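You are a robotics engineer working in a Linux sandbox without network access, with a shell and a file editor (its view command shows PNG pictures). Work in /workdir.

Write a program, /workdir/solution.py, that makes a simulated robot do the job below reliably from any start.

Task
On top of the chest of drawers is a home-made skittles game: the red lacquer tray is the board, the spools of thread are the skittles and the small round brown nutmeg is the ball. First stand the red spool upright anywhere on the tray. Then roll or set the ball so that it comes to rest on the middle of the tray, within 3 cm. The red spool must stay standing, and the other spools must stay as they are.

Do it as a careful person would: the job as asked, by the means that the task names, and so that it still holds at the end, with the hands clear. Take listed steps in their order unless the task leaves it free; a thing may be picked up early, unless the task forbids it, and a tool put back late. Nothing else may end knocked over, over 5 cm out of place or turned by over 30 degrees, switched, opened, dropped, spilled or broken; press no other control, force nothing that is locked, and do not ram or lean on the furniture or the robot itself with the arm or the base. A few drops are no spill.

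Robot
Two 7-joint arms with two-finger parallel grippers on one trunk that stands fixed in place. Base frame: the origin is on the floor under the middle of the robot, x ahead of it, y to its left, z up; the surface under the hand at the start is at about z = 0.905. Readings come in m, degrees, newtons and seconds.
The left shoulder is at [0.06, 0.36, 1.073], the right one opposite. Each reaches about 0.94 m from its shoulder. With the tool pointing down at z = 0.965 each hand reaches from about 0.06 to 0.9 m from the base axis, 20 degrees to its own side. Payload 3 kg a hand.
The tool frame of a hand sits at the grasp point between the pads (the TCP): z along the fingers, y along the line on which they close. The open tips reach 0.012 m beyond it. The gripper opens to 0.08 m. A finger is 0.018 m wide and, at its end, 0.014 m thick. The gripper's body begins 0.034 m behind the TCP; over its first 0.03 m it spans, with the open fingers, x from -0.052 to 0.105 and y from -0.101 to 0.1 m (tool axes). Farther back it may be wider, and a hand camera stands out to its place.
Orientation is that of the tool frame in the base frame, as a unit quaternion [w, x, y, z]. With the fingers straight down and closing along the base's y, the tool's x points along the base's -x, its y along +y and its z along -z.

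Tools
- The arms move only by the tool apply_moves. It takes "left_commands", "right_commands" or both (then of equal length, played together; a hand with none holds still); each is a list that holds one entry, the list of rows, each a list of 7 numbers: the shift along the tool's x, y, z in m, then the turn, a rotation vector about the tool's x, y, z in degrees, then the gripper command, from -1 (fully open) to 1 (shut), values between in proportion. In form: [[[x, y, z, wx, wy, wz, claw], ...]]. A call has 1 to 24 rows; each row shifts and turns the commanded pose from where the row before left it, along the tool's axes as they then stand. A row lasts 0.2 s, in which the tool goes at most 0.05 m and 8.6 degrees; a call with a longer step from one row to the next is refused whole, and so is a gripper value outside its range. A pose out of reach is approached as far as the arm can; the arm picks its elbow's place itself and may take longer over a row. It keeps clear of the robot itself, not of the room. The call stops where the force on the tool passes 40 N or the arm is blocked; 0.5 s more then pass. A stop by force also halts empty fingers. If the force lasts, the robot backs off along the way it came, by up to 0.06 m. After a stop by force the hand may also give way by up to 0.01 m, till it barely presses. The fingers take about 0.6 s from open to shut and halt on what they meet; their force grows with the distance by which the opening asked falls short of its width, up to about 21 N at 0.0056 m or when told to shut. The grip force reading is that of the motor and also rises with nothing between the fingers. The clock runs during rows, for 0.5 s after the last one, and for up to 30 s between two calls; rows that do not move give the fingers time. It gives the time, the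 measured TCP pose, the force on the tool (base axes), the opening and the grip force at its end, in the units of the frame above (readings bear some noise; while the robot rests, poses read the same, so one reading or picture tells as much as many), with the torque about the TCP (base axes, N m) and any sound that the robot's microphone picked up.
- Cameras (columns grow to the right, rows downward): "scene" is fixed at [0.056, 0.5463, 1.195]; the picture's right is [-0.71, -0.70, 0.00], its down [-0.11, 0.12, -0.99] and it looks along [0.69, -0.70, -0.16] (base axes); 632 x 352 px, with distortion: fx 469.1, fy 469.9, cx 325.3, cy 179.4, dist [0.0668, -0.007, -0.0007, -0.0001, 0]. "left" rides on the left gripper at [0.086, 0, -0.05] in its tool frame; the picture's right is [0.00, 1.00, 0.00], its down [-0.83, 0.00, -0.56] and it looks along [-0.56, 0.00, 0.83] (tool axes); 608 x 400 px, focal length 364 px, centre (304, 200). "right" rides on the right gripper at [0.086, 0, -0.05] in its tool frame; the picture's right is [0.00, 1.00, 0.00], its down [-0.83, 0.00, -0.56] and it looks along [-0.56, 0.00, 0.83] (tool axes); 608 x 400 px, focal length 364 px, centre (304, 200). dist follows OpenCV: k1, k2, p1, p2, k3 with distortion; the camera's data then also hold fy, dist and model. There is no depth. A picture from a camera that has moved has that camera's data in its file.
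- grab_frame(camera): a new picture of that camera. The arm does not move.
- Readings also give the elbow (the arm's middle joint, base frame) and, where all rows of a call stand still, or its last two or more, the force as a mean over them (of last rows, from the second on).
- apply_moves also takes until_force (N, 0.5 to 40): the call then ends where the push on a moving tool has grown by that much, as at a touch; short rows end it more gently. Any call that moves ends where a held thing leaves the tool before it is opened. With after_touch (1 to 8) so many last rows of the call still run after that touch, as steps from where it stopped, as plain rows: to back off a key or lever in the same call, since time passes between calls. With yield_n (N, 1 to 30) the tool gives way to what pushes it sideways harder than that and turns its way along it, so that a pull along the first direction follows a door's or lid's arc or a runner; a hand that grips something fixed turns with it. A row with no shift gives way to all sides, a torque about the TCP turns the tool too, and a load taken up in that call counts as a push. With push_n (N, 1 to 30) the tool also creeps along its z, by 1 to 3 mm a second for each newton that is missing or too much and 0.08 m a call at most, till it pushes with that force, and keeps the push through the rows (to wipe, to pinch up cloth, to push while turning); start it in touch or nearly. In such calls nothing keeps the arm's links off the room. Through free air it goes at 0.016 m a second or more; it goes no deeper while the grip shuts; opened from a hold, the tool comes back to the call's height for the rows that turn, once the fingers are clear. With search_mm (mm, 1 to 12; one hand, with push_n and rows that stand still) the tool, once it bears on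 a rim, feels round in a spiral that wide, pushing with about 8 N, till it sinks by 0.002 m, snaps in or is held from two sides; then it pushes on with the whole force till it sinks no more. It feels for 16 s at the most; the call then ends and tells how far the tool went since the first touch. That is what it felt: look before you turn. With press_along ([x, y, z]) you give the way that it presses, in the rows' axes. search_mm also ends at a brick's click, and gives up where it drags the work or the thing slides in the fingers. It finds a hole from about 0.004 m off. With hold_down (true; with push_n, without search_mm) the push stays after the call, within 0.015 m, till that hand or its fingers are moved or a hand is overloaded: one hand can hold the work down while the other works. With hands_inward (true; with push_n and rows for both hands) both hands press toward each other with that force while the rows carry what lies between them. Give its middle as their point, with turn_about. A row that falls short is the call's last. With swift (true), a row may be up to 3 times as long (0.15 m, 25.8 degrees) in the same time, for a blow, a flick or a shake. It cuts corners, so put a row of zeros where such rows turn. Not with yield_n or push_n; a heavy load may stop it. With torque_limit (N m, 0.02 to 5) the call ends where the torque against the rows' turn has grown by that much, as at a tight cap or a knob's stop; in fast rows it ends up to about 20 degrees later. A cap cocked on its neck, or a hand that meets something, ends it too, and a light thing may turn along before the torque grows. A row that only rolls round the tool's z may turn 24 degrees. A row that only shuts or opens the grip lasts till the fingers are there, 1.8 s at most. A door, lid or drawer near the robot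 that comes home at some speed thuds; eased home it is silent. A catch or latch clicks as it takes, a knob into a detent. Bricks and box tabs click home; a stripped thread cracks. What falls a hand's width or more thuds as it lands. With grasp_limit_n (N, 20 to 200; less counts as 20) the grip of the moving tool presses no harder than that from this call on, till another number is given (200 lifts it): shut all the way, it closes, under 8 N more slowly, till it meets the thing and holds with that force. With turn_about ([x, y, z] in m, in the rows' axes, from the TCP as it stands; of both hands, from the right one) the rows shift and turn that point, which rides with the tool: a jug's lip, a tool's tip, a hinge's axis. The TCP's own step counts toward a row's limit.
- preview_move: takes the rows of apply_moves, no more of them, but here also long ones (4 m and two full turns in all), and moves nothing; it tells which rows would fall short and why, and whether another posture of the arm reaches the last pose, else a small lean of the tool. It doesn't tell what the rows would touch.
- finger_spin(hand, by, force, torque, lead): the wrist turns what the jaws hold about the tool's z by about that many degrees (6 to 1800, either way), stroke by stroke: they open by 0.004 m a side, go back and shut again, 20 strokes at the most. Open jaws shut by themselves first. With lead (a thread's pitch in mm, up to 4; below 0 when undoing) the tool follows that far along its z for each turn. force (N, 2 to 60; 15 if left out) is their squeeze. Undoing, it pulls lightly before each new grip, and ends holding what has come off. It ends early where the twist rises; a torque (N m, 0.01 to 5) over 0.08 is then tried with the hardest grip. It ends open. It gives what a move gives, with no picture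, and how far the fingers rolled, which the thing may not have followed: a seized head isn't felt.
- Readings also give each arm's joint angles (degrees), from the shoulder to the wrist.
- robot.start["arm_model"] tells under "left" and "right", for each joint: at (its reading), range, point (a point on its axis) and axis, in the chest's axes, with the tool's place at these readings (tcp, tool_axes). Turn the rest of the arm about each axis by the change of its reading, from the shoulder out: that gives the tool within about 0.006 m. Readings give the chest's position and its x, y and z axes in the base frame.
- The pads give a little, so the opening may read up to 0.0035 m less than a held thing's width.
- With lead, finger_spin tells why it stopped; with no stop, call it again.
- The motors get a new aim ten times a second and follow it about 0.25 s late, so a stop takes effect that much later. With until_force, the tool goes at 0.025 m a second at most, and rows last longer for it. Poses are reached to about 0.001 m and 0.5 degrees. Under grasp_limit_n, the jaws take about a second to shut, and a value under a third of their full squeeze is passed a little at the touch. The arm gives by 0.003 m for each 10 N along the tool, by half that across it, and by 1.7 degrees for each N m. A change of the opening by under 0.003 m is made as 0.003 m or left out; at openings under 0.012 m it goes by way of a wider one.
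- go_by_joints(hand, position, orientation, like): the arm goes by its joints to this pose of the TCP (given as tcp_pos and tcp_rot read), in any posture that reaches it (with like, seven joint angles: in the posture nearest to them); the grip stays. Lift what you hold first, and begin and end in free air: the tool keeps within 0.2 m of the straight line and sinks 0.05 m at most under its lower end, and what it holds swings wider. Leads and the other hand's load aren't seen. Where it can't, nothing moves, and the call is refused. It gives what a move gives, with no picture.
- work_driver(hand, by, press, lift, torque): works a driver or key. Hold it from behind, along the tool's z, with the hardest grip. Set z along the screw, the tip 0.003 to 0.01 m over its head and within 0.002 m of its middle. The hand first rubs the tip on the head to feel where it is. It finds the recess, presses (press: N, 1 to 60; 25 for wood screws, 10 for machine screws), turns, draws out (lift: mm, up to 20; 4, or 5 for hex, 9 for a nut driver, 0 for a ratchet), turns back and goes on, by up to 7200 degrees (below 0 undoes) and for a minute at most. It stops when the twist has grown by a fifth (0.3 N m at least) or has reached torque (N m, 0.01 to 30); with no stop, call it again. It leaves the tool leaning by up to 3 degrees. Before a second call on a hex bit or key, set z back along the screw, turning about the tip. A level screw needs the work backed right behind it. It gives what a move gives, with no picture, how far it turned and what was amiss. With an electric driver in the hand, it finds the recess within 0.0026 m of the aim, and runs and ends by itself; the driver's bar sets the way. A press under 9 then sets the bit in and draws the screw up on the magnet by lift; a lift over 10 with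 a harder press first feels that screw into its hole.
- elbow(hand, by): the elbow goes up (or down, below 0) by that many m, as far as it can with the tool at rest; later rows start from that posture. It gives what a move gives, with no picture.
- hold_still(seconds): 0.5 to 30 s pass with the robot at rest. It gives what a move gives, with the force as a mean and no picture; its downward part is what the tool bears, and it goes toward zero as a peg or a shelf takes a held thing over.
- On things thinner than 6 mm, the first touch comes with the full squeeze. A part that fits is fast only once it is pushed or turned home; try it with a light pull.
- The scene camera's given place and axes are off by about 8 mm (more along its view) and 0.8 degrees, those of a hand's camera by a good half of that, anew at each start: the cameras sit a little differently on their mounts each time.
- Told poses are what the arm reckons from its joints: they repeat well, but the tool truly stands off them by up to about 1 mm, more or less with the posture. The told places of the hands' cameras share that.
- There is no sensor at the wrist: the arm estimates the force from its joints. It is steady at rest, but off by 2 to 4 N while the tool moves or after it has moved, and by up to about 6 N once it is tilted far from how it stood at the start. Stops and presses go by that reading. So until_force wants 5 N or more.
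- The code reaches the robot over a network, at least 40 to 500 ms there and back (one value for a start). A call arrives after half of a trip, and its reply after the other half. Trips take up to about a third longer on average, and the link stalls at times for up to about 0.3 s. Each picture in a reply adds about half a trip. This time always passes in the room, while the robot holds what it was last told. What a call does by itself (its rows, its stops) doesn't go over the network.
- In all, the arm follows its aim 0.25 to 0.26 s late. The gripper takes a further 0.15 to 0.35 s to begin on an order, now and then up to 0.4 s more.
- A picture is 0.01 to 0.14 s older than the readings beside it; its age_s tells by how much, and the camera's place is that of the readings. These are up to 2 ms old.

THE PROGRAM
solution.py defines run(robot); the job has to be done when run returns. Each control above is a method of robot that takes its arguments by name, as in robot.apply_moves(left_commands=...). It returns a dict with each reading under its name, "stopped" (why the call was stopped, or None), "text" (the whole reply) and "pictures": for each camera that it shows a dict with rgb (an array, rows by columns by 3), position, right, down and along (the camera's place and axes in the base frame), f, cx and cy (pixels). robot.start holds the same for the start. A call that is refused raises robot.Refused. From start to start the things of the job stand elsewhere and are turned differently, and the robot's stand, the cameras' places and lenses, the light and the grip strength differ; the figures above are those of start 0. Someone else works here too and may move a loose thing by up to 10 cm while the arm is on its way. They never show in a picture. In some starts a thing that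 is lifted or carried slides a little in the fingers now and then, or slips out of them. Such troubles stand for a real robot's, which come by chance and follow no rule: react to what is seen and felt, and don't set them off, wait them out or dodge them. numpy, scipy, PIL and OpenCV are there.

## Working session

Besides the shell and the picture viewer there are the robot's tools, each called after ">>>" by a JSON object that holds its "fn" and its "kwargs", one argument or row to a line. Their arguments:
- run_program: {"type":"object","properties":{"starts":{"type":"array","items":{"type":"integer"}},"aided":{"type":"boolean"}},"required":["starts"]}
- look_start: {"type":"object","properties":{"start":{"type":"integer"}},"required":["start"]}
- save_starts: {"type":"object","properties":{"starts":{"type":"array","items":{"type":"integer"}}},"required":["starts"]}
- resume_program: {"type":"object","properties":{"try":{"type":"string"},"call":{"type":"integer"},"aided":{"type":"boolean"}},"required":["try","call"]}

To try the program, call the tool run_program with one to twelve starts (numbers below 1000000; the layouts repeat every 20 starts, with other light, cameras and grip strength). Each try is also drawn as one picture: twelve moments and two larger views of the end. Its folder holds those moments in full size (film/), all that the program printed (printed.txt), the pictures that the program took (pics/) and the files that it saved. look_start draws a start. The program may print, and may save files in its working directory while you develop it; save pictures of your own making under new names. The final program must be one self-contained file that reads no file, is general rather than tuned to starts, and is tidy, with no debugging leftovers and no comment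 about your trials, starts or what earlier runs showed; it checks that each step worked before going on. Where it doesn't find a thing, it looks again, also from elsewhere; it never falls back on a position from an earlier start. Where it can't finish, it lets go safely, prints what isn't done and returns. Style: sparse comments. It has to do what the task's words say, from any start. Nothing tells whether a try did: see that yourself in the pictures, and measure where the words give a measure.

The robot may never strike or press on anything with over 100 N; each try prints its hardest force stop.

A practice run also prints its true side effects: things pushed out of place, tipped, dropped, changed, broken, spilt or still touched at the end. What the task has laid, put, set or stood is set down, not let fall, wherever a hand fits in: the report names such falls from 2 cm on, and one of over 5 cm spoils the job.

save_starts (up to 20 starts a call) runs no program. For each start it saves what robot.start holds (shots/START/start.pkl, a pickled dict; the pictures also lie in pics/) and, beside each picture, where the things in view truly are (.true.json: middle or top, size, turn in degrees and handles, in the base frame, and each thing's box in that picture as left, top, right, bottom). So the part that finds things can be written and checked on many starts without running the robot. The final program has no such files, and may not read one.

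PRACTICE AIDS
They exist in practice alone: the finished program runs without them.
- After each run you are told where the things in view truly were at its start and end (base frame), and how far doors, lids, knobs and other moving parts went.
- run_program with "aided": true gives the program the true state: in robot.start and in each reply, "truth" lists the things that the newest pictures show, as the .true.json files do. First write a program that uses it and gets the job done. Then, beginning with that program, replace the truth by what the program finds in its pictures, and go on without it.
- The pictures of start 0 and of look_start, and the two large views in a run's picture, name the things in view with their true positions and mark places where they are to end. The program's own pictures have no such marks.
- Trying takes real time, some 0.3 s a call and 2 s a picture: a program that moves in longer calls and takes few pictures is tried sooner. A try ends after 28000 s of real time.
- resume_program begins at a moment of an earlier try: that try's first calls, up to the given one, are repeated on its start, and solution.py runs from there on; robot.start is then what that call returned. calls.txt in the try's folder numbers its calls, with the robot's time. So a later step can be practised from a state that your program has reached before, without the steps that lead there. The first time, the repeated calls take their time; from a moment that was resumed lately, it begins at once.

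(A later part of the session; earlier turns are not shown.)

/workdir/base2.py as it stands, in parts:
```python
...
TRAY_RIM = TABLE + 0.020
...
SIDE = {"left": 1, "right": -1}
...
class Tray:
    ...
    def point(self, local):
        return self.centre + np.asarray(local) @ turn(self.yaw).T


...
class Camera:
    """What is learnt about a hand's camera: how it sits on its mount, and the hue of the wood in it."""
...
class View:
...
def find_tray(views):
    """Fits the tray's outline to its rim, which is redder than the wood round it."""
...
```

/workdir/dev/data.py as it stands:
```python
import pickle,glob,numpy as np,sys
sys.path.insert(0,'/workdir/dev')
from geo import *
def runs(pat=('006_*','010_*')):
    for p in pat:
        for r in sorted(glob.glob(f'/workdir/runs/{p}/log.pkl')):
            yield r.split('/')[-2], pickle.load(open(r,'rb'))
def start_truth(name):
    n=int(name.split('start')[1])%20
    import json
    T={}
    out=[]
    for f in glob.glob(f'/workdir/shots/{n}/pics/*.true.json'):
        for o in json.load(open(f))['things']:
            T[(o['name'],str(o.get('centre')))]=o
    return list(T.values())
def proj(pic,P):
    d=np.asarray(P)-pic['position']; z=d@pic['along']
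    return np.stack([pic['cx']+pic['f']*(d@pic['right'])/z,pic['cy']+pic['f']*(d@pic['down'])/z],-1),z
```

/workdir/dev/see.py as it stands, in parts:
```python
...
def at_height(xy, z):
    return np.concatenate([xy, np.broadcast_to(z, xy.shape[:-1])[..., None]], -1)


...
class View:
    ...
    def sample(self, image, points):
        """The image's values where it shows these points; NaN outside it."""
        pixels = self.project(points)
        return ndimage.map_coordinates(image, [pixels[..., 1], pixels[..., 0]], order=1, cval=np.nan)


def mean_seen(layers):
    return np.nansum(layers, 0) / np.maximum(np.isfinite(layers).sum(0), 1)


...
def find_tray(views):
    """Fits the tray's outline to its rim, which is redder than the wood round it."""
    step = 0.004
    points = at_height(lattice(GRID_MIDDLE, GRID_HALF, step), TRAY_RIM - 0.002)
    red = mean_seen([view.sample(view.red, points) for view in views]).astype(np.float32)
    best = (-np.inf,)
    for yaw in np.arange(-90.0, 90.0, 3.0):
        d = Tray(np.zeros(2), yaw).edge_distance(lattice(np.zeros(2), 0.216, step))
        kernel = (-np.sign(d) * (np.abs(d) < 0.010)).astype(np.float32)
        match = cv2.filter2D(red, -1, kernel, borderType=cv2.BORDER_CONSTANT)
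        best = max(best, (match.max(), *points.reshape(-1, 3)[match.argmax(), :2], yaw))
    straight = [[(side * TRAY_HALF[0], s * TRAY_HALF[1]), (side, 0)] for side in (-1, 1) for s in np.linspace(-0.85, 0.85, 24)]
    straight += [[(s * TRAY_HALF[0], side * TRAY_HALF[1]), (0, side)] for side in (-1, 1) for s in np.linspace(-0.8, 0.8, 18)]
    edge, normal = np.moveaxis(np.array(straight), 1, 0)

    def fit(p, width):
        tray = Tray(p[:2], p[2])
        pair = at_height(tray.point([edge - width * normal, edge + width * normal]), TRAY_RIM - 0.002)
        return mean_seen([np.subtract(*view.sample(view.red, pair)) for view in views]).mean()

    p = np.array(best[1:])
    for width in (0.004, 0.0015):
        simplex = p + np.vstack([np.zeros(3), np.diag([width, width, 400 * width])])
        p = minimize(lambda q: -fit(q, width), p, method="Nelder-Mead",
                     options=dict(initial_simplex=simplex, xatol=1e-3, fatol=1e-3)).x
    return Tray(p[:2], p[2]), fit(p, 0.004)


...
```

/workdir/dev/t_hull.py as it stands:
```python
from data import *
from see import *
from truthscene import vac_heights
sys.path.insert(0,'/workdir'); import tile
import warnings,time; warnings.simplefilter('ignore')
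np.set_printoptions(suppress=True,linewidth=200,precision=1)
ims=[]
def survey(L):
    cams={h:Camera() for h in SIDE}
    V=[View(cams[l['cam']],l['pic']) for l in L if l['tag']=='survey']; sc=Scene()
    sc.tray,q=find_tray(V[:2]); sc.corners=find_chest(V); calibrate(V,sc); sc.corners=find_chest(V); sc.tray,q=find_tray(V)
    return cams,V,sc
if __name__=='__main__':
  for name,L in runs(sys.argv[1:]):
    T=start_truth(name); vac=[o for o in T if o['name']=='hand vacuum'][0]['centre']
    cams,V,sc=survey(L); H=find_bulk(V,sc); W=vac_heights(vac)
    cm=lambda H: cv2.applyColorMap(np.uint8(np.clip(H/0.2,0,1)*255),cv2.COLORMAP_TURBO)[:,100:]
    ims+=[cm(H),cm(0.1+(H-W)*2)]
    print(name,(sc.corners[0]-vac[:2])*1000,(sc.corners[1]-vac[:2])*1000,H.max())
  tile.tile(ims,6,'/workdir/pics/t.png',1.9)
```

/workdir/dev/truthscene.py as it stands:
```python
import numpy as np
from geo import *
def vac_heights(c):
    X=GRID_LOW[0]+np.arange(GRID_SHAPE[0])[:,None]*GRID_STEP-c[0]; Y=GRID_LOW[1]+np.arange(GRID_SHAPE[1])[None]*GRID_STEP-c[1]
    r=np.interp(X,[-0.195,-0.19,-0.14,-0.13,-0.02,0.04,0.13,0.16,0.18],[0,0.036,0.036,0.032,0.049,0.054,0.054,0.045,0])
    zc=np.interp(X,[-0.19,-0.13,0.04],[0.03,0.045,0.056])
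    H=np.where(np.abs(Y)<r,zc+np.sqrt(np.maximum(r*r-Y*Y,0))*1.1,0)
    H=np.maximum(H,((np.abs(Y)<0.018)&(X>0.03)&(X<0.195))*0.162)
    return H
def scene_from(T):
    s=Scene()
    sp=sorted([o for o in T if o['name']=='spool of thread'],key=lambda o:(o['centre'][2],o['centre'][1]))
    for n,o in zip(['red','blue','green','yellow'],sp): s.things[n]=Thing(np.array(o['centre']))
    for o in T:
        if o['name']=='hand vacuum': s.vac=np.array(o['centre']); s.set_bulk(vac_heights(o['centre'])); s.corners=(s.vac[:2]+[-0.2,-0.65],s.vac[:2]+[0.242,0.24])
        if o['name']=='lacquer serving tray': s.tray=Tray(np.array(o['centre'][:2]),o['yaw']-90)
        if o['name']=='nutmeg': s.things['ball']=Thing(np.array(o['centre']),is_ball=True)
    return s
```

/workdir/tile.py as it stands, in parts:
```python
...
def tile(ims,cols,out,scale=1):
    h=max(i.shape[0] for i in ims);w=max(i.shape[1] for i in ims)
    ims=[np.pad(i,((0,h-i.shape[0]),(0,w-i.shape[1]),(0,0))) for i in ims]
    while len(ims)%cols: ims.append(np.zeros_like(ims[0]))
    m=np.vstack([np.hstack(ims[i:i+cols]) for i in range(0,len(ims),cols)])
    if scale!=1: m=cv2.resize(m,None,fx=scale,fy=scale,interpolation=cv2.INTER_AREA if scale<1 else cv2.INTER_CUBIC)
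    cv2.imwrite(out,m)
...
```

>>> {"fn": "run_program", "kwargs": {
  "starts": [116,125,198,106,168,118,119,172,182,109]
}}

```text
start 116: the program ran to its end; ended at 108 s after 61 calls; force stops 0; side effects: none; picture: runs/020_start116/film.png
truly, at the start (base frame, m): spool of thread middle [0.511, 0.201, 0.922], turned -51.0 degrees; tray top [0.678, -0.09, 0.91], turned 90.0 degrees; nutmeg middle [0.593, 0.204, 0.916], turned -75.0 degrees; hand vacuum power button middle [0.658, 0.35, 1.057], slid to -0.0 (shut 0.0, open 0.002); hand vacuum middle [0.578, 0.35, 0.98], turned 0.0 degrees; spool of thread middle [0.758, -0.16, 0.927], turned 0.0 degrees; spool of thread middle [0.758, -0.1, 0.927], turned 0.0 degrees; lacquer serving tray middle [0.678, -0.09, 0.915], turned 90.0 degrees; spool of thread middle [0.758, -0.04, 0.927], turned 0.0 degrees; pendulum clock door middle [0.691, -0.591, 1.28], turned to 0.0 degrees (shut 0.0, open 100.0); lucky gourd ornament middle [0.72, 0.52, 0.95], turned -90.0 degrees; chest origami drawer middle [0.531, 0.372, 0.779], slid to 0.0 (shut 0.0, open 0.302)
truly, at the end (base frame, m): spool of thread middle [0.741, 0.014, 0.927], turned -151.0 degrees; tray top [0.678, -0.09, 0.91], turned 90.0 degrees; nutmeg middle [0.681, -0.089, 0.921], turned -127.0 degrees; lacquer serving tray middle [0.678, -0.09, 0.915], turned 90.0 degrees; pendulum clock door middle [0.691, -0.591, 1.28], turned to 0.0 degrees (shut 0.0, open 100.0); spool of thread middle [0.758, -0.04, 0.927], turned 0.0 degrees; spool of thread middle [0.758, -0.1, 0.927], turned 0.0 degrees; spool of thread middle [0.758, -0.16, 0.927], turned 0.0 degrees
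truly, parts that move: hand vacuum power button slides from 0 (shut) to 2 (open) mm: -0 at the start, -0 to -0 on the way, -0 at the end; pendulum clock door turns from 0 (shut) to 100 (open) degrees: 0 at the start, 0 to 0 on the way, 0 at the end; chest origami drawer slides from 0 (shut) to 302 (open) mm: 0 at the start, 0 to 0 on the way, 0 at the end; chest towel drawer slides from 0 (shut) to 302 (open) mm: -0 at the start, -0 to -0 on the way, -0 at the end; chest sock drawer slides from 0 (shut) to 302 (open) mm: -0 at the start, -0 to -0 on the way, -0 at the end; chest shirt drawer slides from 0 (shut) to 302 (open) mm: 0 at the start, 0 to 0 on the way, 0 at the end
RECHECK red None

start 125: the program ran to its end; ended at 124 s after 61 calls; force stops 0; side effects: none; picture: runs/020_start125/film.png
truly, at the start (base frame, m): spool of thread middle [0.565, 0.099, 0.922], turned -159.0 degrees; tray top [0.703, -0.14, 0.91], turned 90.0 degrees; nutmeg middle [0.662, 0.126, 0.916], turned 132.0 degrees; hand vacuum power button middle [0.708, 0.3, 1.057], slid to -0.0 (shut 0.0, open 0.002); hand vacuum middle [0.628, 0.3, 0.98], turned 0.0 degrees; spool of thread middle [0.783, -0.21, 0.927], turned 0.0 degrees; lacquer serving tray middle [0.703, -0.14, 0.915], turned 90.0 degrees; spool of thread middle [0.783, -0.15, 0.927], turned 0.0 degrees; spool of thread middle [0.783, -0.09, 0.927], turned 0.0 degrees; chest origami drawer middle [0.581, 0.322, 0.779], slid to 0.0 (shut 0.0, open 0.302); pendulum clock door middle [0.741, -0.641, 1.28], turned to 0.0 degrees (shut 0.0, open 100.0); lucky gourd ornament middle [0.77, 0.47, 0.95], turned -90.0 degrees; chest towel drawer middle [0.581, -0.122, 0.779], slid to -0.0 (shut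 0.0, open 0.302)
truly, at the end (base frame, m): spool of thread middle [0.637, -0.034, 0.927], turned -147.0 degrees; tray top [0.703, -0.14, 0.91], turned 90.0 degrees; nutmeg middle [0.702, -0.14, 0.921], turned 131.0 degrees; hand vacuum middle [0.628, 0.3, 0.98], turned 0.0 degrees; lacquer serving tray middle [0.703, -0.14, 0.915], turned 90.0 degrees; spool of thread middle [0.783, -0.09, 0.927], turned 0.0 degrees
truly, parts that move: hand vacuum power button slides from 0 (shut) to 2 (open) mm: -0 at the start, -0 to -0 on the way, -0 at the end; chest origami drawer slides from 0 (shut) to 302 (open) mm: 0 at the start, 0 to 0 on the way, 0 at the end; pendulum clock door turns from 0 (shut) to 100 (open) degrees: 0 at the start, 0 to 0 on the way, 0 at the end; chest towel drawer slides from 0 (shut) to 302 (open) mm: -0 at the start, -0 to -0 on the way, -0 at the end; chest sock drawer slides from 0 (shut) to 302 (open) mm: -0 at the start, -0 to -0 on the way, -0 at the end; chest shirt drawer slides from 0 (shut) to 302 (open) mm: 0 at the start, 0 to 0 on the way, 0 at the end
RECHECK red None

start 198: the program ran to its end; ended at 92 s after 52 calls; force stops 0; side effects: none; picture: runs/020_start198/film.png
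truly, at the start (base frame, m): spool of thread middle [0.533, 0.099, 0.922], turned -153.0 degrees; tray top [0.64, -0.14, 0.91], turned 90.0 degrees; nutmeg middle [0.444, 0.091, 0.916], turned 76.0 degrees; hand vacuum power button middle [0.658, 0.3, 1.057], slid to -0.0 (shut 0.0, open 0.002); hand vacuum middle [0.578, 0.3, 0.98], turned 0.0 degrees; lacquer serving tray middle [0.64, -0.14, 0.915], turned 90.0 degrees; spool of thread middle [0.72, -0.21, 0.927], turned 0.0 degrees; spool of thread middle [0.72, -0.15, 0.927], turned 0.0 degrees; spool of thread middle [0.72, -0.09, 0.927], turned 0.0 degrees; chest towel drawer middle [0.531, -0.122, 0.779], slid to -0.0 (shut 0.0, open 0.302); chest origami drawer middle [0.531, 0.322, 0.779], slid to 0.0 (shut 0.0, open 0.302); lucky gourd ornament middle [0.72, 0.47, 0.95], turned -90.0 degrees
truly, at the end (base frame, m): spool of thread middle [0.64, -0.035, 0.927], turned -153.0 degrees; tray top [0.64, -0.14, 0.91], turned 90.0 degrees; nutmeg middle [0.639, -0.141, 0.921], turned 77.0 degrees; lacquer serving tray middle [0.64, -0.14, 0.915], turned 90.0 degrees; spool of thread middle [0.72, -0.09, 0.927], turned 0.0 degrees; spool of thread middle [0.72, -0.15, 0.927], turned 0.0 degrees; pendulum clock door middle [0.691, -0.641, 1.28], turned to 0.0 degrees (shut 0.0, open 100.0); spool of thread middle [0.72, -0.21, 0.927], turned 0.0 degrees; hand vacuum power button middle [0.658, 0.3, 1.057], slid to -0.0 (shut 0.0, open 0.002)
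truly, parts that move: hand vacuum power button slides from 0 (shut) to 2 (open) mm: -0 at the start, -0 to -0 on the way, -0 at the end; chest towel drawer slides from 0 (shut) to 302 (open) mm: -0 at the start, -0 to -0 on the way, -0 at the end; chest origami drawer slides from 0 (shut) to 302 (open) mm: 0 at the start, 0 to 0 on the way, 0 at the end; chest shirt drawer slides from 0 (shut) to 302 (open) mm: 0 at the start, 0 to 0 on the way, 0 at the end; chest sock drawer slides from 0 (shut) to 302 (open) mm: -0 at the start, -0 to -0 on the way, -0 at the end; pendulum clock door turns from 0 (shut) to 100 (open) degrees: 0 at the start, 0 to 0 on the way, 0 at the end

start 106: the program ran to its end; ended at 127 s after 58 calls; force stops 0; side effects: none; picture: runs/020_start106/film.png
truly, at the start (base frame, m): spool of thread middle [0.545, 0.109, 0.922], turned 138.0 degrees; tray top [0.689, -0.09, 0.91], turned 90.0 degrees; nutmeg middle [0.699, 0.168, 0.916], turned -127.0 degrees; hand vacuum power button middle [0.658, 0.35, 1.057], slid to -0.0 (shut 0.0, open 0.002); hand vacuum middle [0.578, 0.35, 0.98], turned 0.0 degrees; lacquer serving tray middle [0.689, -0.09, 0.915], turned 90.0 degrees; spool of thread middle [0.769, -0.16, 0.927], turned 0.0 degrees; spool of thread middle [0.769, -0.1, 0.927], turned 0.0 degrees; spool of thread middle [0.769, -0.04, 0.927], turned 0.0 degrees; chest towel drawer middle [0.531, -0.072, 0.779], slid to -0.0 (shut 0.0, open 0.302); chest origami drawer middle [0.531, 0.372, 0.779], slid to 0.0 (shut 0.0, open 0.302); lucky gourd ornament middle [0.72, 0.52, 0.95], turned -90.0 degrees
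truly, at the end (base frame, m): spool of thread middle [0.624, 0.016, 0.927], turned 136.0 degrees; tray top [0.689, -0.09, 0.91], turned 90.0 degrees; nutmeg middle [0.688, -0.089, 0.921], turned -125.0 degrees; pendulum clock door middle [0.691, -0.591, 1.28], turned to 0.0 degrees (shut 0.0, open 100.0); lacquer serving tray middle [0.689, -0.09, 0.915], turned 90.0 degrees; spool of thread middle [0.769, -0.04, 0.927], turned 0.0 degrees; spool of thread middle [0.769, -0.1, 0.927], turned 0.0 degrees; spool of thread middle [0.769, -0.16, 0.927], turned 0.0 degrees
truly, parts that move: hand vacuum power button slides from 0 (shut) to 2 (open) mm: -0 at the start, -0 to -0 on the way, -0 at the end; chest towel drawer slides from 0 (shut) to 302 (open) mm: -0 at the start, -0 to -0 on the way, -0 at the end; chest origami drawer slides from 0 (shut) to 302 (open) mm: 0 at the start, 0 to 0 on the way, 0 at the end; pendulum clock door turns from 0 (shut) to 100 (open) degrees: 0 at the start, 0 to 0 on the way, 0 at the end; chest shirt drawer slides from 0 (shut) to 302 (open) mm: 0 at the start, 0 to 0 on the way, 0 at the end; chest sock drawer slides from 0 (shut) to 302 (open) mm: -0 at the start, -0 to -0 on the way, -0 at the end
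RECHECK red None

start 168: the program ran to its end; ended at 103 s after 59 calls; force stops 0; side effects: none; picture: runs/020_start168/film.png
truly, at the start (base frame, m): spool of thread middle [0.443, 0.131, 0.922], turned 46.0 degrees; tray top [0.58, -0.083, 0.91], turned 90.0 degrees; nutmeg middle [0.496, 0.136, 0.916], turned 149.0 degrees; hand vacuum power button middle [0.658, 0.3, 1.057], slid to -0.0 (shut 0.0, open 0.002); hand vacuum middle [0.578, 0.3, 0.98], turned 0.0 degrees; spool of thread middle [0.66, -0.153, 0.927], turned 0.0 degrees; spool of thread middle [0.66, -0.093, 0.927], turned 0.0 degrees; lacquer serving tray middle [0.58, -0.083, 0.915], turned 90.0 degrees; spool of thread middle [0.66, -0.033, 0.927], turned 0.0 degrees; lucky gourd ornament middle [0.72, 0.47, 0.95], turned -90.0 degrees; chest origami drawer middle [0.531, 0.322, 0.779], slid to 0.0 (shut 0.0, open 0.302); chest towel drawer middle [0.531, -0.122, 0.779], slid to -0.0 (shut 0.0, open 0.302)
truly, at the end (base frame, m): spool of thread middle [0.639, 0.022, 0.927], turned 100.0 degrees; tray top [0.58, -0.083, 0.91], turned 90.0 degrees; nutmeg middle [0.579, -0.084, 0.921], turned 119.0 degrees; spool of thread middle [0.66, -0.093, 0.927], turned 0.0 degrees; lacquer serving tray middle [0.58, -0.083, 0.915], turned 90.0 degrees; spool of thread middle [0.66, -0.033, 0.927], turned 0.0 degrees; spool of thread middle [0.66, -0.153, 0.927], turned 0.0 degrees; hand vacuum power button middle [0.658, 0.3, 1.057], slid to -0.0 (shut 0.0, open 0.002); hand vacuum middle [0.578, 0.3, 0.98], turned 0.0 degrees
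truly, parts that move: hand vacuum power button slides from 0 (shut) to 2 (open) mm: -0 at the start, -0 to -0 on the way, -0 at the end; chest origami drawer slides from 0 (shut) to 302 (open) mm: 0 at the start, 0 to 0 on the way, 0 at the end; chest towel drawer slides from 0 (shut) to 302 (open) mm: -0 at the start, -0 to -0 on the way, -0 at the end
RECHECK red None

start 118: the program ran to its end; ended at 21 s after 14 calls; force stops 0; side effects: none; picture: runs/020_start118/film.png
truly, at the start (base frame, m): spool of thread middle [0.533, 0.099, 0.922], turned -153.0 degrees; tray top [0.64, -0.14, 0.91], turned 90.0 degrees; nutmeg middle [0.444, 0.091, 0.916], turned 76.0 degrees; hand vacuum power button middle [0.658, 0.3, 1.057], slid to -0.0 (shut 0.0, open 0.002); lacquer serving tray middle [0.64, -0.14, 0.915], turned 90.0 degrees; spool of thread middle [0.72, -0.21, 0.927], turned 0.0 degrees; spool of thread middle [0.72, -0.15, 0.927], turned 0.0 degrees; spool of thread middle [0.72, -0.09, 0.927], turned 0.0 degrees; hand vacuum middle [0.578, 0.3, 0.98], turned 0.0 degrees; chest towel drawer middle [0.531, -0.122, 0.779], slid to -0.0 (shut 0.0, open 0.302); lucky gourd ornament middle [0.72, 0.47, 0.95], turned -90.0 degrees
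truly, at the end (base frame, m): spool of thread middle [0.533, 0.099, 0.922], turned -153.0 degrees; tray top [0.64, -0.14, 0.91], turned 90.0 degrees; nutmeg middle [0.444, 0.091, 0.916], turned 76.0 degrees; pendulum clock door middle [0.691, -0.641, 1.28], turned to 0.0 degrees (shut 0.0, open 100.0); hand vacuum power button middle [0.658, 0.3, 1.057], slid to -0.0 (shut 0.0, open 0.002); spool of thread middle [0.72, -0.21, 0.927], turned 0.0 degrees; lacquer serving tray middle [0.64, -0.14, 0.915], turned 90.0 degrees; hand vacuum middle [0.578, 0.3, 0.98], turned 0.0 degrees; spool of thread middle [0.72, -0.15, 0.927], turned 0.0 degrees
truly, parts that move: hand vacuum power button slides from 0 (shut) to 2 (open) mm: -0 at the start, -0 to -0 on the way, -0 at the end; chest towel drawer slides from 0 (shut) to 302 (open) mm: -0 at the start, -0 to -0 on the way, -0 at the end; pendulum clock door turns from 0 (shut) to 100 (open) degrees: 0 at the start, 0 to 0 on the way, 0 at the end
Not done: stand the red spool on the tray; set the ball on the middle of the tray (the tray is not to be seen).

start 119: the program ran to its end; ended at 113 s after 55 calls; force stops 0; side effects: none; picture: runs/020_start119/film.png
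truly, at the start (base frame, m): spool of thread middle [0.51, 0.195, 0.922], turned 0.0 degrees; tray top [0.53, -0.025, 0.91], turned 90.0 degrees; nutmeg middle [0.42, 0.215, 0.916], turned 0.0 degrees; hand vacuum power button middle [0.608, 0.3, 1.057], slid to -0.0 (shut 0.0, open 0.002); hand vacuum middle [0.528, 0.3, 0.98], turned 0.0 degrees; spool of thread middle [0.61, -0.095, 0.927], turned 0.0 degrees; spool of thread middle [0.61, -0.035, 0.927], turned 0.0 degrees; lacquer serving tray middle [0.53, -0.025, 0.915], turned 90.0 degrees; spool of thread middle [0.61, 0.025, 0.927], turned 0.0 degrees; lucky gourd ornament middle [0.67, 0.47, 0.95], turned -90.0 degrees; chest origami drawer middle [0.481, 0.322, 0.779], slid to 0.0 (shut 0.0, open 0.302); chest towel drawer middle [0.481, -0.122, 0.779], slid to -0.0 (shut 0.0, open 0.302)
truly, at the end (base frame, m): spool of thread middle [0.595, 0.079, 0.927], turned -100.0 degrees; tray top [0.53, -0.025, 0.91], turned 90.0 degrees; nutmeg middle [0.529, -0.023, 0.921], turned 1.0 degrees; spool of thread middle [0.61, -0.095, 0.927], turned 0.0 degrees; spool of thread middle [0.61, -0.035, 0.927], turned 0.0 degrees; spool of thread middle [0.61, 0.025, 0.927], turned 0.0 degrees; lacquer serving tray middle [0.53, -0.025, 0.915], turned 90.0 degrees; hand vacuum middle [0.528, 0.3, 0.98], turned 0.0 degrees
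truly, parts that move: hand vacuum power button slides from 0 (shut) to 2 (open) mm: -0 at the start, -0 to -0 on the way, -0 at the end; chest origami drawer slides from 0 (shut) to 302 (open) mm: 0 at the start, 0 to 0 on the way, 0 at the end; chest towel drawer slides from 0 (shut) to 302 (open) mm: -0 at the start, -0 to -0 on the way, -0 at the end; pendulum clock door turns from 0 (shut) to 100 (open) degrees: 0 at the start, 0 to 0 on the way, 0 at the end; chest sock drawer slides from 0 (shut) to 302 (open) mm: -0 at the start, -0 to -0 on the way, -0 at the end; chest shirt drawer slides from 0 (shut) to 302 (open) mm: 0 at the start, 0 to 0 on the way, 0 at the end

start 172: the program ran to its end; ended at 101 s after 52 calls; force stops 0; side effects: none; picture: runs/020_start172/film.png
truly, at the start (base frame, m): spool of thread middle [0.637, 0.176, 0.922], turned -164.0 degrees; tray top [0.562, -0.09, 0.91], turned 90.0 degrees; nutmeg middle [0.558, 0.103, 0.916], turned -114.0 degrees; hand vacuum power button middle [0.608, 0.35, 1.057], slid to -0.0 (shut 0.0, open 0.002); hand vacuum middle [0.528, 0.35, 0.98], turned 0.0 degrees; spool of thread middle [0.642, -0.16, 0.927], turned 0.0 degrees; lacquer serving tray middle [0.562, -0.09, 0.915], turned 90.0 degrees; lucky gourd ornament middle [0.67, 0.52, 0.95], turned -90.0 degrees; spool of thread middle [0.642, -0.1, 0.927], turned 0.0 degrees; spool of thread middle [0.642, -0.04, 0.927], turned 0.0 degrees; chest origami drawer middle [0.481, 0.372, 0.779], slid to 0.0 (shut 0.0, open 0.302); pendulum clock door middle [0.641, -0.591, 1.28], turned to 0.0 degrees (shut 0.0, open 100.0)
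truly, at the end (base frame, m): spool of thread middle [0.628, 0.015, 0.927], turned -164.0 degrees; tray top [0.562, -0.09, 0.91], turned 90.0 degrees; nutmeg middle [0.561, -0.09, 0.921], turned -52.0 degrees; pendulum clock door middle [0.641, -0.591, 1.28], turned to 0.0 degrees (shut 0.0, open 100.0); spool of thread middle [0.642, -0.04, 0.927], turned 0.0 degrees; spool of thread middle [0.642, -0.1, 0.927], turned 0.0 degrees; lacquer serving tray middle [0.562, -0.09, 0.915], turned 90.0 degrees; spool of thread middle [0.642, -0.16, 0.927], turned 0.0 degrees
truly, parts that move: hand vacuum power button slides from 0 (shut) to 2 (open) mm: -0 at the start, -0 to -0 on the way, -0 at the end; chest origami drawer slides from 0 (shut) to 302 (open) mm: 0 at the start, 0 to 0 on the way, 0 at the end; pendulum clock door turns from 0 (shut) to 100 (open) degrees: 0 at the start, 0 to 0 on the way, 0 at the end; chest towel drawer slides from 0 (shut) to 302 (open) mm: -0 at the start, -0 to -0 on the way, -0 at the end; chest sock drawer slides from 0 (shut) to 302 (open) mm: -0 at the start, -0 to -0 on the way, -0 at the end; chest shirt drawer slides from 0 (shut) to 302 (open) mm: 0 at the start, 0 to 0 on the way, 0 at the end

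start 182: the program ran to its end; ended at 155 s after 77 calls; force stops 0; side effects: nutmeg tipped; picture: runs/020_start182/film.png
truly, at the start (base frame, m): spool of thread middle [0.608, 0.109, 0.922], turned -44.0 degrees; tray top [0.58, -0.115, 0.91], turned 90.0 degrees; nutmeg middle [0.563, 0.074, 0.916], turned 94.0 degrees; hand vacuum power button middle [0.658, 0.25, 1.057], slid to -0.0 (shut 0.0, open 0.002); lacquer serving tray middle [0.58, -0.115, 0.915], turned 90.0 degrees; spool of thread middle [0.66, -0.185, 0.927], turned 0.0 degrees; spool of thread middle [0.66, -0.125, 0.927], turned 0.0 degrees; hand vacuum middle [0.578, 0.25, 0.98], turned 0.0 degrees; spool of thread middle [0.66, -0.065, 0.927], turned 0.0 degrees; chest towel drawer middle [0.531, -0.172, 0.779], slid to -0.0 (shut 0.0, open 0.302); lucky gourd ornament middle [0.72, 0.42, 0.95], turned -90.0 degrees; chest origami drawer middle [0.531, 0.272, 0.779], slid to 0.0 (shut 0.0, open 0.302)
truly, at the end (base frame, m): spool of thread middle [0.646, -0.01, 0.927], turned -134.0 degrees; tray top [0.58, -0.115, 0.91], turned 90.0 degrees; nutmeg middle [0.578, -0.116, 0.92], turned 179.0 degrees; spool of thread middle [0.66, -0.065, 0.927], turned 0.0 degrees; lacquer serving tray middle [0.58, -0.115, 0.915], turned 90.0 degrees; spool of thread middle [0.66, -0.125, 0.927], turned 0.0 degrees; spool of thread middle [0.66, -0.185, 0.927], turned 0.0 degrees; hand vacuum power button middle [0.658, 0.25, 1.057], slid to -0.0 (shut 0.0, open 0.002); pendulum clock door middle [0.691, -0.691, 1.28], turned to 0.0 degrees (shut 0.0, open 100.0); hand vacuum middle [0.578, 0.25, 0.98], turned 0.0 degrees
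truly, parts that move: hand vacuum power button slides from 0 (shut) to 2 (open) mm: -0 at the start, -0 to -0 on the way, -0 at the end; chest towel drawer slides from 0 (shut) to 302 (open) mm: -0 at the start, -0 to -0 on the way, -0 at the end; chest origami drawer slides from 0 (shut) to 302 (open) mm: 0 at the start, 0 to 0 on the way, 0 at the end; pendulum clock door turns from 0 (shut) to 100 (open) degrees: 0 at the start, 0 to 0 on the way, 0 at the end
CARRY False ball
CARRY False ball

start 109: the program ran to its end; ended at 128 s after 63 calls; force stops 0; side effects: none; picture: runs/020_start109/film.png
truly, at the start (base frame, m): spool of thread middle [0.585, 0.154, 0.922], turned 4.0 degrees; tray top [0.58, -0.091, 0.91], turned 90.0 degrees; nutmeg middle [0.481, 0.146, 0.916], turned -5.0 degrees; hand vacuum power button middle [0.658, 0.3, 1.057], slid to -0.0 (shut 0.0, open 0.002); hand vacuum middle [0.578, 0.3, 0.98], turned 0.0 degrees; spool of thread middle [0.66, -0.161, 0.927], turned 0.0 degrees; spool of thread middle [0.66, -0.101, 0.927], turned 0.0 degrees; lacquer serving tray middle [0.58, -0.091, 0.915], turned 90.0 degrees; spool of thread middle [0.66, -0.041, 0.927], turned 0.0 degrees; lucky gourd ornament middle [0.72, 0.47, 0.95], turned -90.0 degrees; chest towel drawer middle [0.531, -0.122, 0.779], slid to -0.0 (shut 0.0, open 0.302); chest origami drawer middle [0.531, 0.322, 0.779], slid to 0.0 (shut 0.0, open 0.302); pendulum clock door middle [0.691, -0.641, 1.28], turned to 0.0 degrees (shut 0.0, open 100.0)
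truly, at the end (base frame, m): spool of thread middle [0.644, 0.014, 0.927], turned 2.0 degrees; tray top [0.58, -0.091, 0.91], turned 90.0 degrees; nutmeg middle [0.579, -0.09, 0.921], turned -7.0 degrees; lacquer serving tray middle [0.58, -0.091, 0.915], turned 90.0 degrees; spool of thread middle [0.66, -0.041, 0.927], turned 0.0 degrees; spool of thread middle [0.66, -0.101, 0.927], turned 0.0 degrees; spool of thread middle [0.66, -0.161, 0.927], turned 0.0 degrees; pendulum clock door middle [0.691, -0.641, 1.28], turned to 0.0 degrees (shut 0.0, open 100.0); hand vacuum power button middle [0.658, 0.3, 1.057], slid to -0.0 (shut 0.0, open 0.002)
truly, parts that move: hand vacuum power button slides from 0 (shut) to 2 (open) mm: -0 at the start, -0 to -0 on the way, -0 at the end; chest towel drawer slides from 0 (shut) to 302 (open) mm: -0 at the start, -0 to -0 on the way, -0 at the end; chest origami drawer slides from 0 (shut) to 302 (open) mm: 0 at the start, 0 to 0 on the way, 0 at the end; pendulum clock door turns from 0 (shut) to 100 (open) degrees: 0 at the start, 0 to 0 on the way, 0 at the end; chest shirt drawer slides from 0 (shut) to 302 (open) mm: 0 at the start, 0 to 0 on the way, 0 at the end
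RECHECK red None
RECHECK red None
```

```bash
cd /workdir/dev && cat > t_tr.py <<'E'
from t_hull import *
ims=[]
for name,L in runs(['020_*','014_*']):
    cams={h:Camera() for h in SIDE}
    V=[View(cams[l['cam']],l['pic']) for l in L[:2]]; t,q=find_tray(V); print(name[4:],t.centre*1000,round(t.yaw,1),round(q,2),round(cams['right'].wood_hue,1))
    if name.endswith('118'):
        for v,l in zip(V,L): ims+=[l['pic']['rgb'][:,:,::-1],cv2.applyColorMap(np.uint8(np.clip((v.hue+25)/40,0,1)*255),cv2.COLORMAP_TURBO),cv2.cvtColor(np.uint8(v.red*255),cv2.COLOR_GRAY2BGR)]
tile.tile(ims,3,'/workdir/pics/t.png',1)
E
python3 t_tr.py; cd ..; grep -E -A4 '^PLAN .*ball|^TAKE|^  grip 0 ' runs/020_start182/dbg.txt | grep -E 'PLAN|grip|STOP' | cut -c1-200; grep -h '"nutmeg"' -A14 shots/2/pics/000_left.true.json | tr -d ' \n' | cut -c1-300
```

```text
start106 [686.3 -85.1] -0.3 0.79 20.1
start109 [577.9 -86.2] 0.5 0.65 19.1
start116 [675.8 -84.3] 0.0 0.71 18.1
start118 [ 641.1 -131.2] 0.5 0.34 18.6
start119 [525.1 -27.3] -0.1 0.7 18.4
start125 [ 693.8 -139. ] 0.3 0.64 21.0
start168 [580.9 -82.4] 0.1 0.77 18.6
start172 [558.8 -88.1] -0.2 0.66 17.8
start182 [ 580.9 -113.7] -0.5 0.72 17.5
start198 [ 640.9 -134.4] 0.0 0.67 22.3
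start60 [ 661.  -140.6] 0.3 0.49 19.0
start61 [ 577.8 -239.4] -0.2 0.53 18.6
start62 [ 581.3 -109.8] 0.1 0.79 20.0
start63 [ 619.3 -141.4] -0.3 0.7 18.4
start64 [ 531.5 -151.3] 1.3 0.59 18.4
start65 [ 706.6 -133.1] -0.0 0.57 18.9
  grip 0 -> 0.0219
  t=65.5 left to [0.644, -0.01, 0.936, -30.0, 0.0] n1 err [0.9, -0.6, 5.1, -0.1, -0.1] open 0.0221 F [0.4, 1.2, 0.9] q7 6.8 STOP stopped in row 7 (left hand): the force on the tool changed by as much 
PLAN ('ball', 'left', [0.563, 0.074, 0.919, -90.0, 0.0], 0.05, [0.579, -0.115, 0.924, -30.0, 0.0]) 0.2
  grip 0 -> 0.0208
  t=88.7 left to [0.564, 0.073, 0.947, -90.08, 0.405] n1 err [-0.4, 0.3, 0.5, -0.1, 0.0] open 0.0 F [-0.3, 1.4, -1.4] q7 -55.6 STOP stopped in row 4 (left hand): the held thing left the tool; the comm
PLAN ('ball', 'left', [0.564, 0.073, 0.919, -90.0, 0.0], 0.05, [0.579, -0.115, 0.924, -30.0, 0.0]) 0.2
  grip 0 -> 0.0205
  t=115.1 left to [0.579, -0.115, 0.94, -30.0, 0.0] n2 err [-8.3, 101.8, 7.7, -32.4, 0.1] open 0.0 F [1.7, 1.8, -0.5] q7 -19.1 STOP stopped in row 5 (left hand): the held thing left the tool; the comm
PLAN ('ball', 'left', [0.573, 0.013, 0.926, -90.0, -8.0], 0.05, [0.579, -0.115, 0.926, -90.0, -8.0]) 0.2
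  grip 0 -> 0.0186
  t=143.9 left to [0.579, -0.115, 0.922, -90.0, -8.0] n1 err [-0.5, 0.3, 4.4, -0.3, -0.2] open 0.0186 F [0.2, 0.8, -0.3] q7 -42.6 STOP stopped in row 8 (left hand): the force on the tool changed by as
{"time_s":0.0,"things":[{"name":"spoolofthread","centre":[0.608,0.109,0.922],"size":[0.024,0.024,0.034],"yaw":-44.0,"tilt":0,"foot_top_z":[0.905,0.939],"box":[99,177,141,219]},{"name":"tray","top":[0.58,-0.115,0.91],"size":[0.32,0.23],"yaw":90.0},{"name":"nutmeg","centre":[0.563,0.074,0.916],"size":
```

View /workdir/pics/t.png

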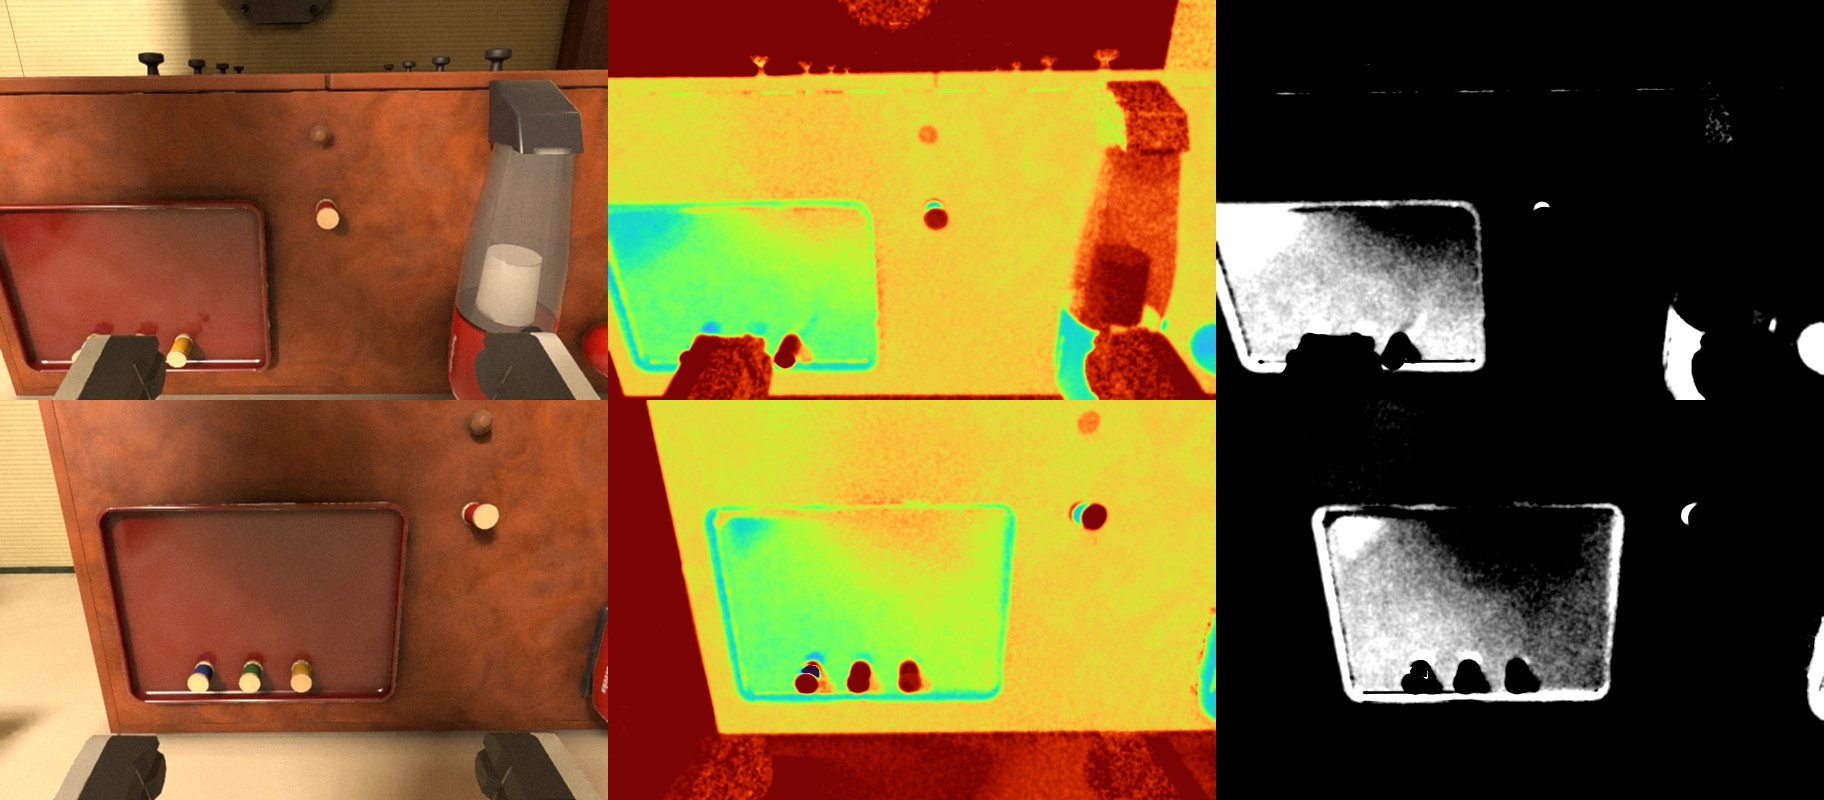

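```bash
cd /workdir/dev && python3 - <<'E'
s=open('see.py').read()
s=s.replace('''    return Tray(p[:2], p[2]), fit(p, 0.004)
''','''    tray = Tray(p[:2], p[2])
    across = at_height(tray.point([edge + out * normal for out in (0.012, -0.008, -0.004, 0.0, 0.004)]), TRAY_RIM)
    profiles = np.array([view.sample(view.red, across) for view in views])
    return tray, mean_seen(profiles[:, 1:].max(1) - profiles[:, 0]).mean()
''')
open('see.py','w').write(s)
E
cat > t_tr.py <<'E'
from t_hull import *
for name,L in runs(['020_*','014_*']):
    cams={h:Camera() for h in SIDE}
    V=[View(cams[l['cam']],l['pic']) for l in L[:7]]; print(name[9:],round(find_tray(V[:2])[1],2),[round(float(find_tray([v])[1]),2) for v in V[4:7] if not name.endswith('118')],end='; ')
E
python3 t_tr.py; echo; cat > t_slip.py <<'E'
from data import *
import re,ast
print([o for o in start_truth('start2') if o['name']=='nutmeg'][0])
for f in sorted(glob.glob('/workdir/runs/0[12]*/dbg.txt')):
    name=f.split('/')[-2]; y0=[o for o in start_truth(name) if o['name']=='nutmeg'][0]; p=None; out=[]
    for l in open(f):
        if l.startswith('PLAN ('): p=ast.literal_eval(l[5:l.rindex(')')+1])
        if l.startswith('  grip 0 ->'): op=float(l.split()[-1])
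        if l.startswith('CARRY') and p and p[0]=='ball': out.append((p[1][0],p[2][3],p[2][4],round((p[2][3]-y0['yaw'])%180),op*1000,l.split()[1]))
    if out: print(name,out)
E
python3 t_slip.py
```

```text
106 0.86 [0.17, 0.26, 0.41]; 109 0.86 [0.16, 0.36, 0.31]; 116 0.88 [0.18, 0.31, 0.42]; 118 0.74 []; 119 0.82 [0.08, 0.4, 0.17]; 125 0.95 [0.16, 0.23, 0.34]; 168 0.8 [0.15, 0.38, 0.33]; 172 0.84 [0.17, 0.37, 0.28]; 182 0.8 [0.23, 0.32, 0.28]; 198 0.86 [0.15, 0.32, 0.31]; 60 0.85 [0.16, 0.23, 0.3]; 61 0.73 [0.14, 0.24, 0.15]; 62 0.86 [0.15, 0.32, 0.29]; 63 0.85 [0.15, 0.28, 0.27]; 64 0.85 [0.09, 0.17, 0.17]; 65 0.95 [0.15, 0.31, 0.36]; 
{'name': 'nutmeg', 'centre': [0.563, 0.074, 0.916], 'size': [0.021, 0.021, 0.022], 'yaw': 94.0, 'tilt': 0, 'foot_top_z': [0.905, 0.927], 'box': [55, 137, 85, 163]}
011_start40 [('l', 0.0, 0.0, 107, 19.7, 'False'), ('l', 0.0, 0.0, 107, 20.9, 'True')]
011_start46 [('l', 0.0, 0.0, 127, 20.7, 'True')]
013_start42 [('l', -90.0, 0.0, 176, 21.0, 'False')]
013_start47 [('l', 0.0, 0.0, 36, 20.5, 'False'), ('l', 0.0, 0.0, 36, 19.400000000000002, 'True')]
013_start53 [('r', 80.0, -20.0, 177, 20.0, 'True')]
013_start58 [('l', -30.0, 0.0, 74, 20.2, 'True')]
014_start60 [('r', 0.0, 0.0, 107, 21.3, 'True')]
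014_start61 [('r', 60.0, 0.0, 5, 20.9, 'True')]
014_start62 [('l', -90.0, 0.0, 176, 19.400000000000002, 'True')]
014_start63 [('r', 60.0, 0.0, 47, 18.5, 'True')]
014_start64 [('l', 0.0, 0.0, 127, 20.2, 'True')]
014_start65 [('r', 90.0, 0.0, 138, 18.599999999999998, 'True')]
020_start106 [('l', -10.0, 0.0, 117, 19.7, 'True')]
020_start109 [('l', 0.0, 0.0, 5, 20.9, 'True')]
020_start116 [('l', 70.0, 0.0, 145, 20.5, 'True')]
020_start119 [('r', 80.0, -15.0, 80, 19.900000000000002, 'True')]
020_start125 [('r', 0.0, 0.0, 48, 20.9, 'True')]
020_start168 [('r', 50.0, 0.0, 81, 20.7, 'True')]
020_start172 [('l', -90.0, 0.0, 24, 19.400000000000002, 'True')]
020_start182 [('l', -90.0, 0.0, 176, 20.8, 'False'), ('l', -90.0, 0.0, 176, 20.5, 'False'), ('l', -90.0, -8.0, 176, 18.599999999999998, 'True')]
020_start198 [('l', -30.0, 0.0, 74, 20.1, 'True')]
```

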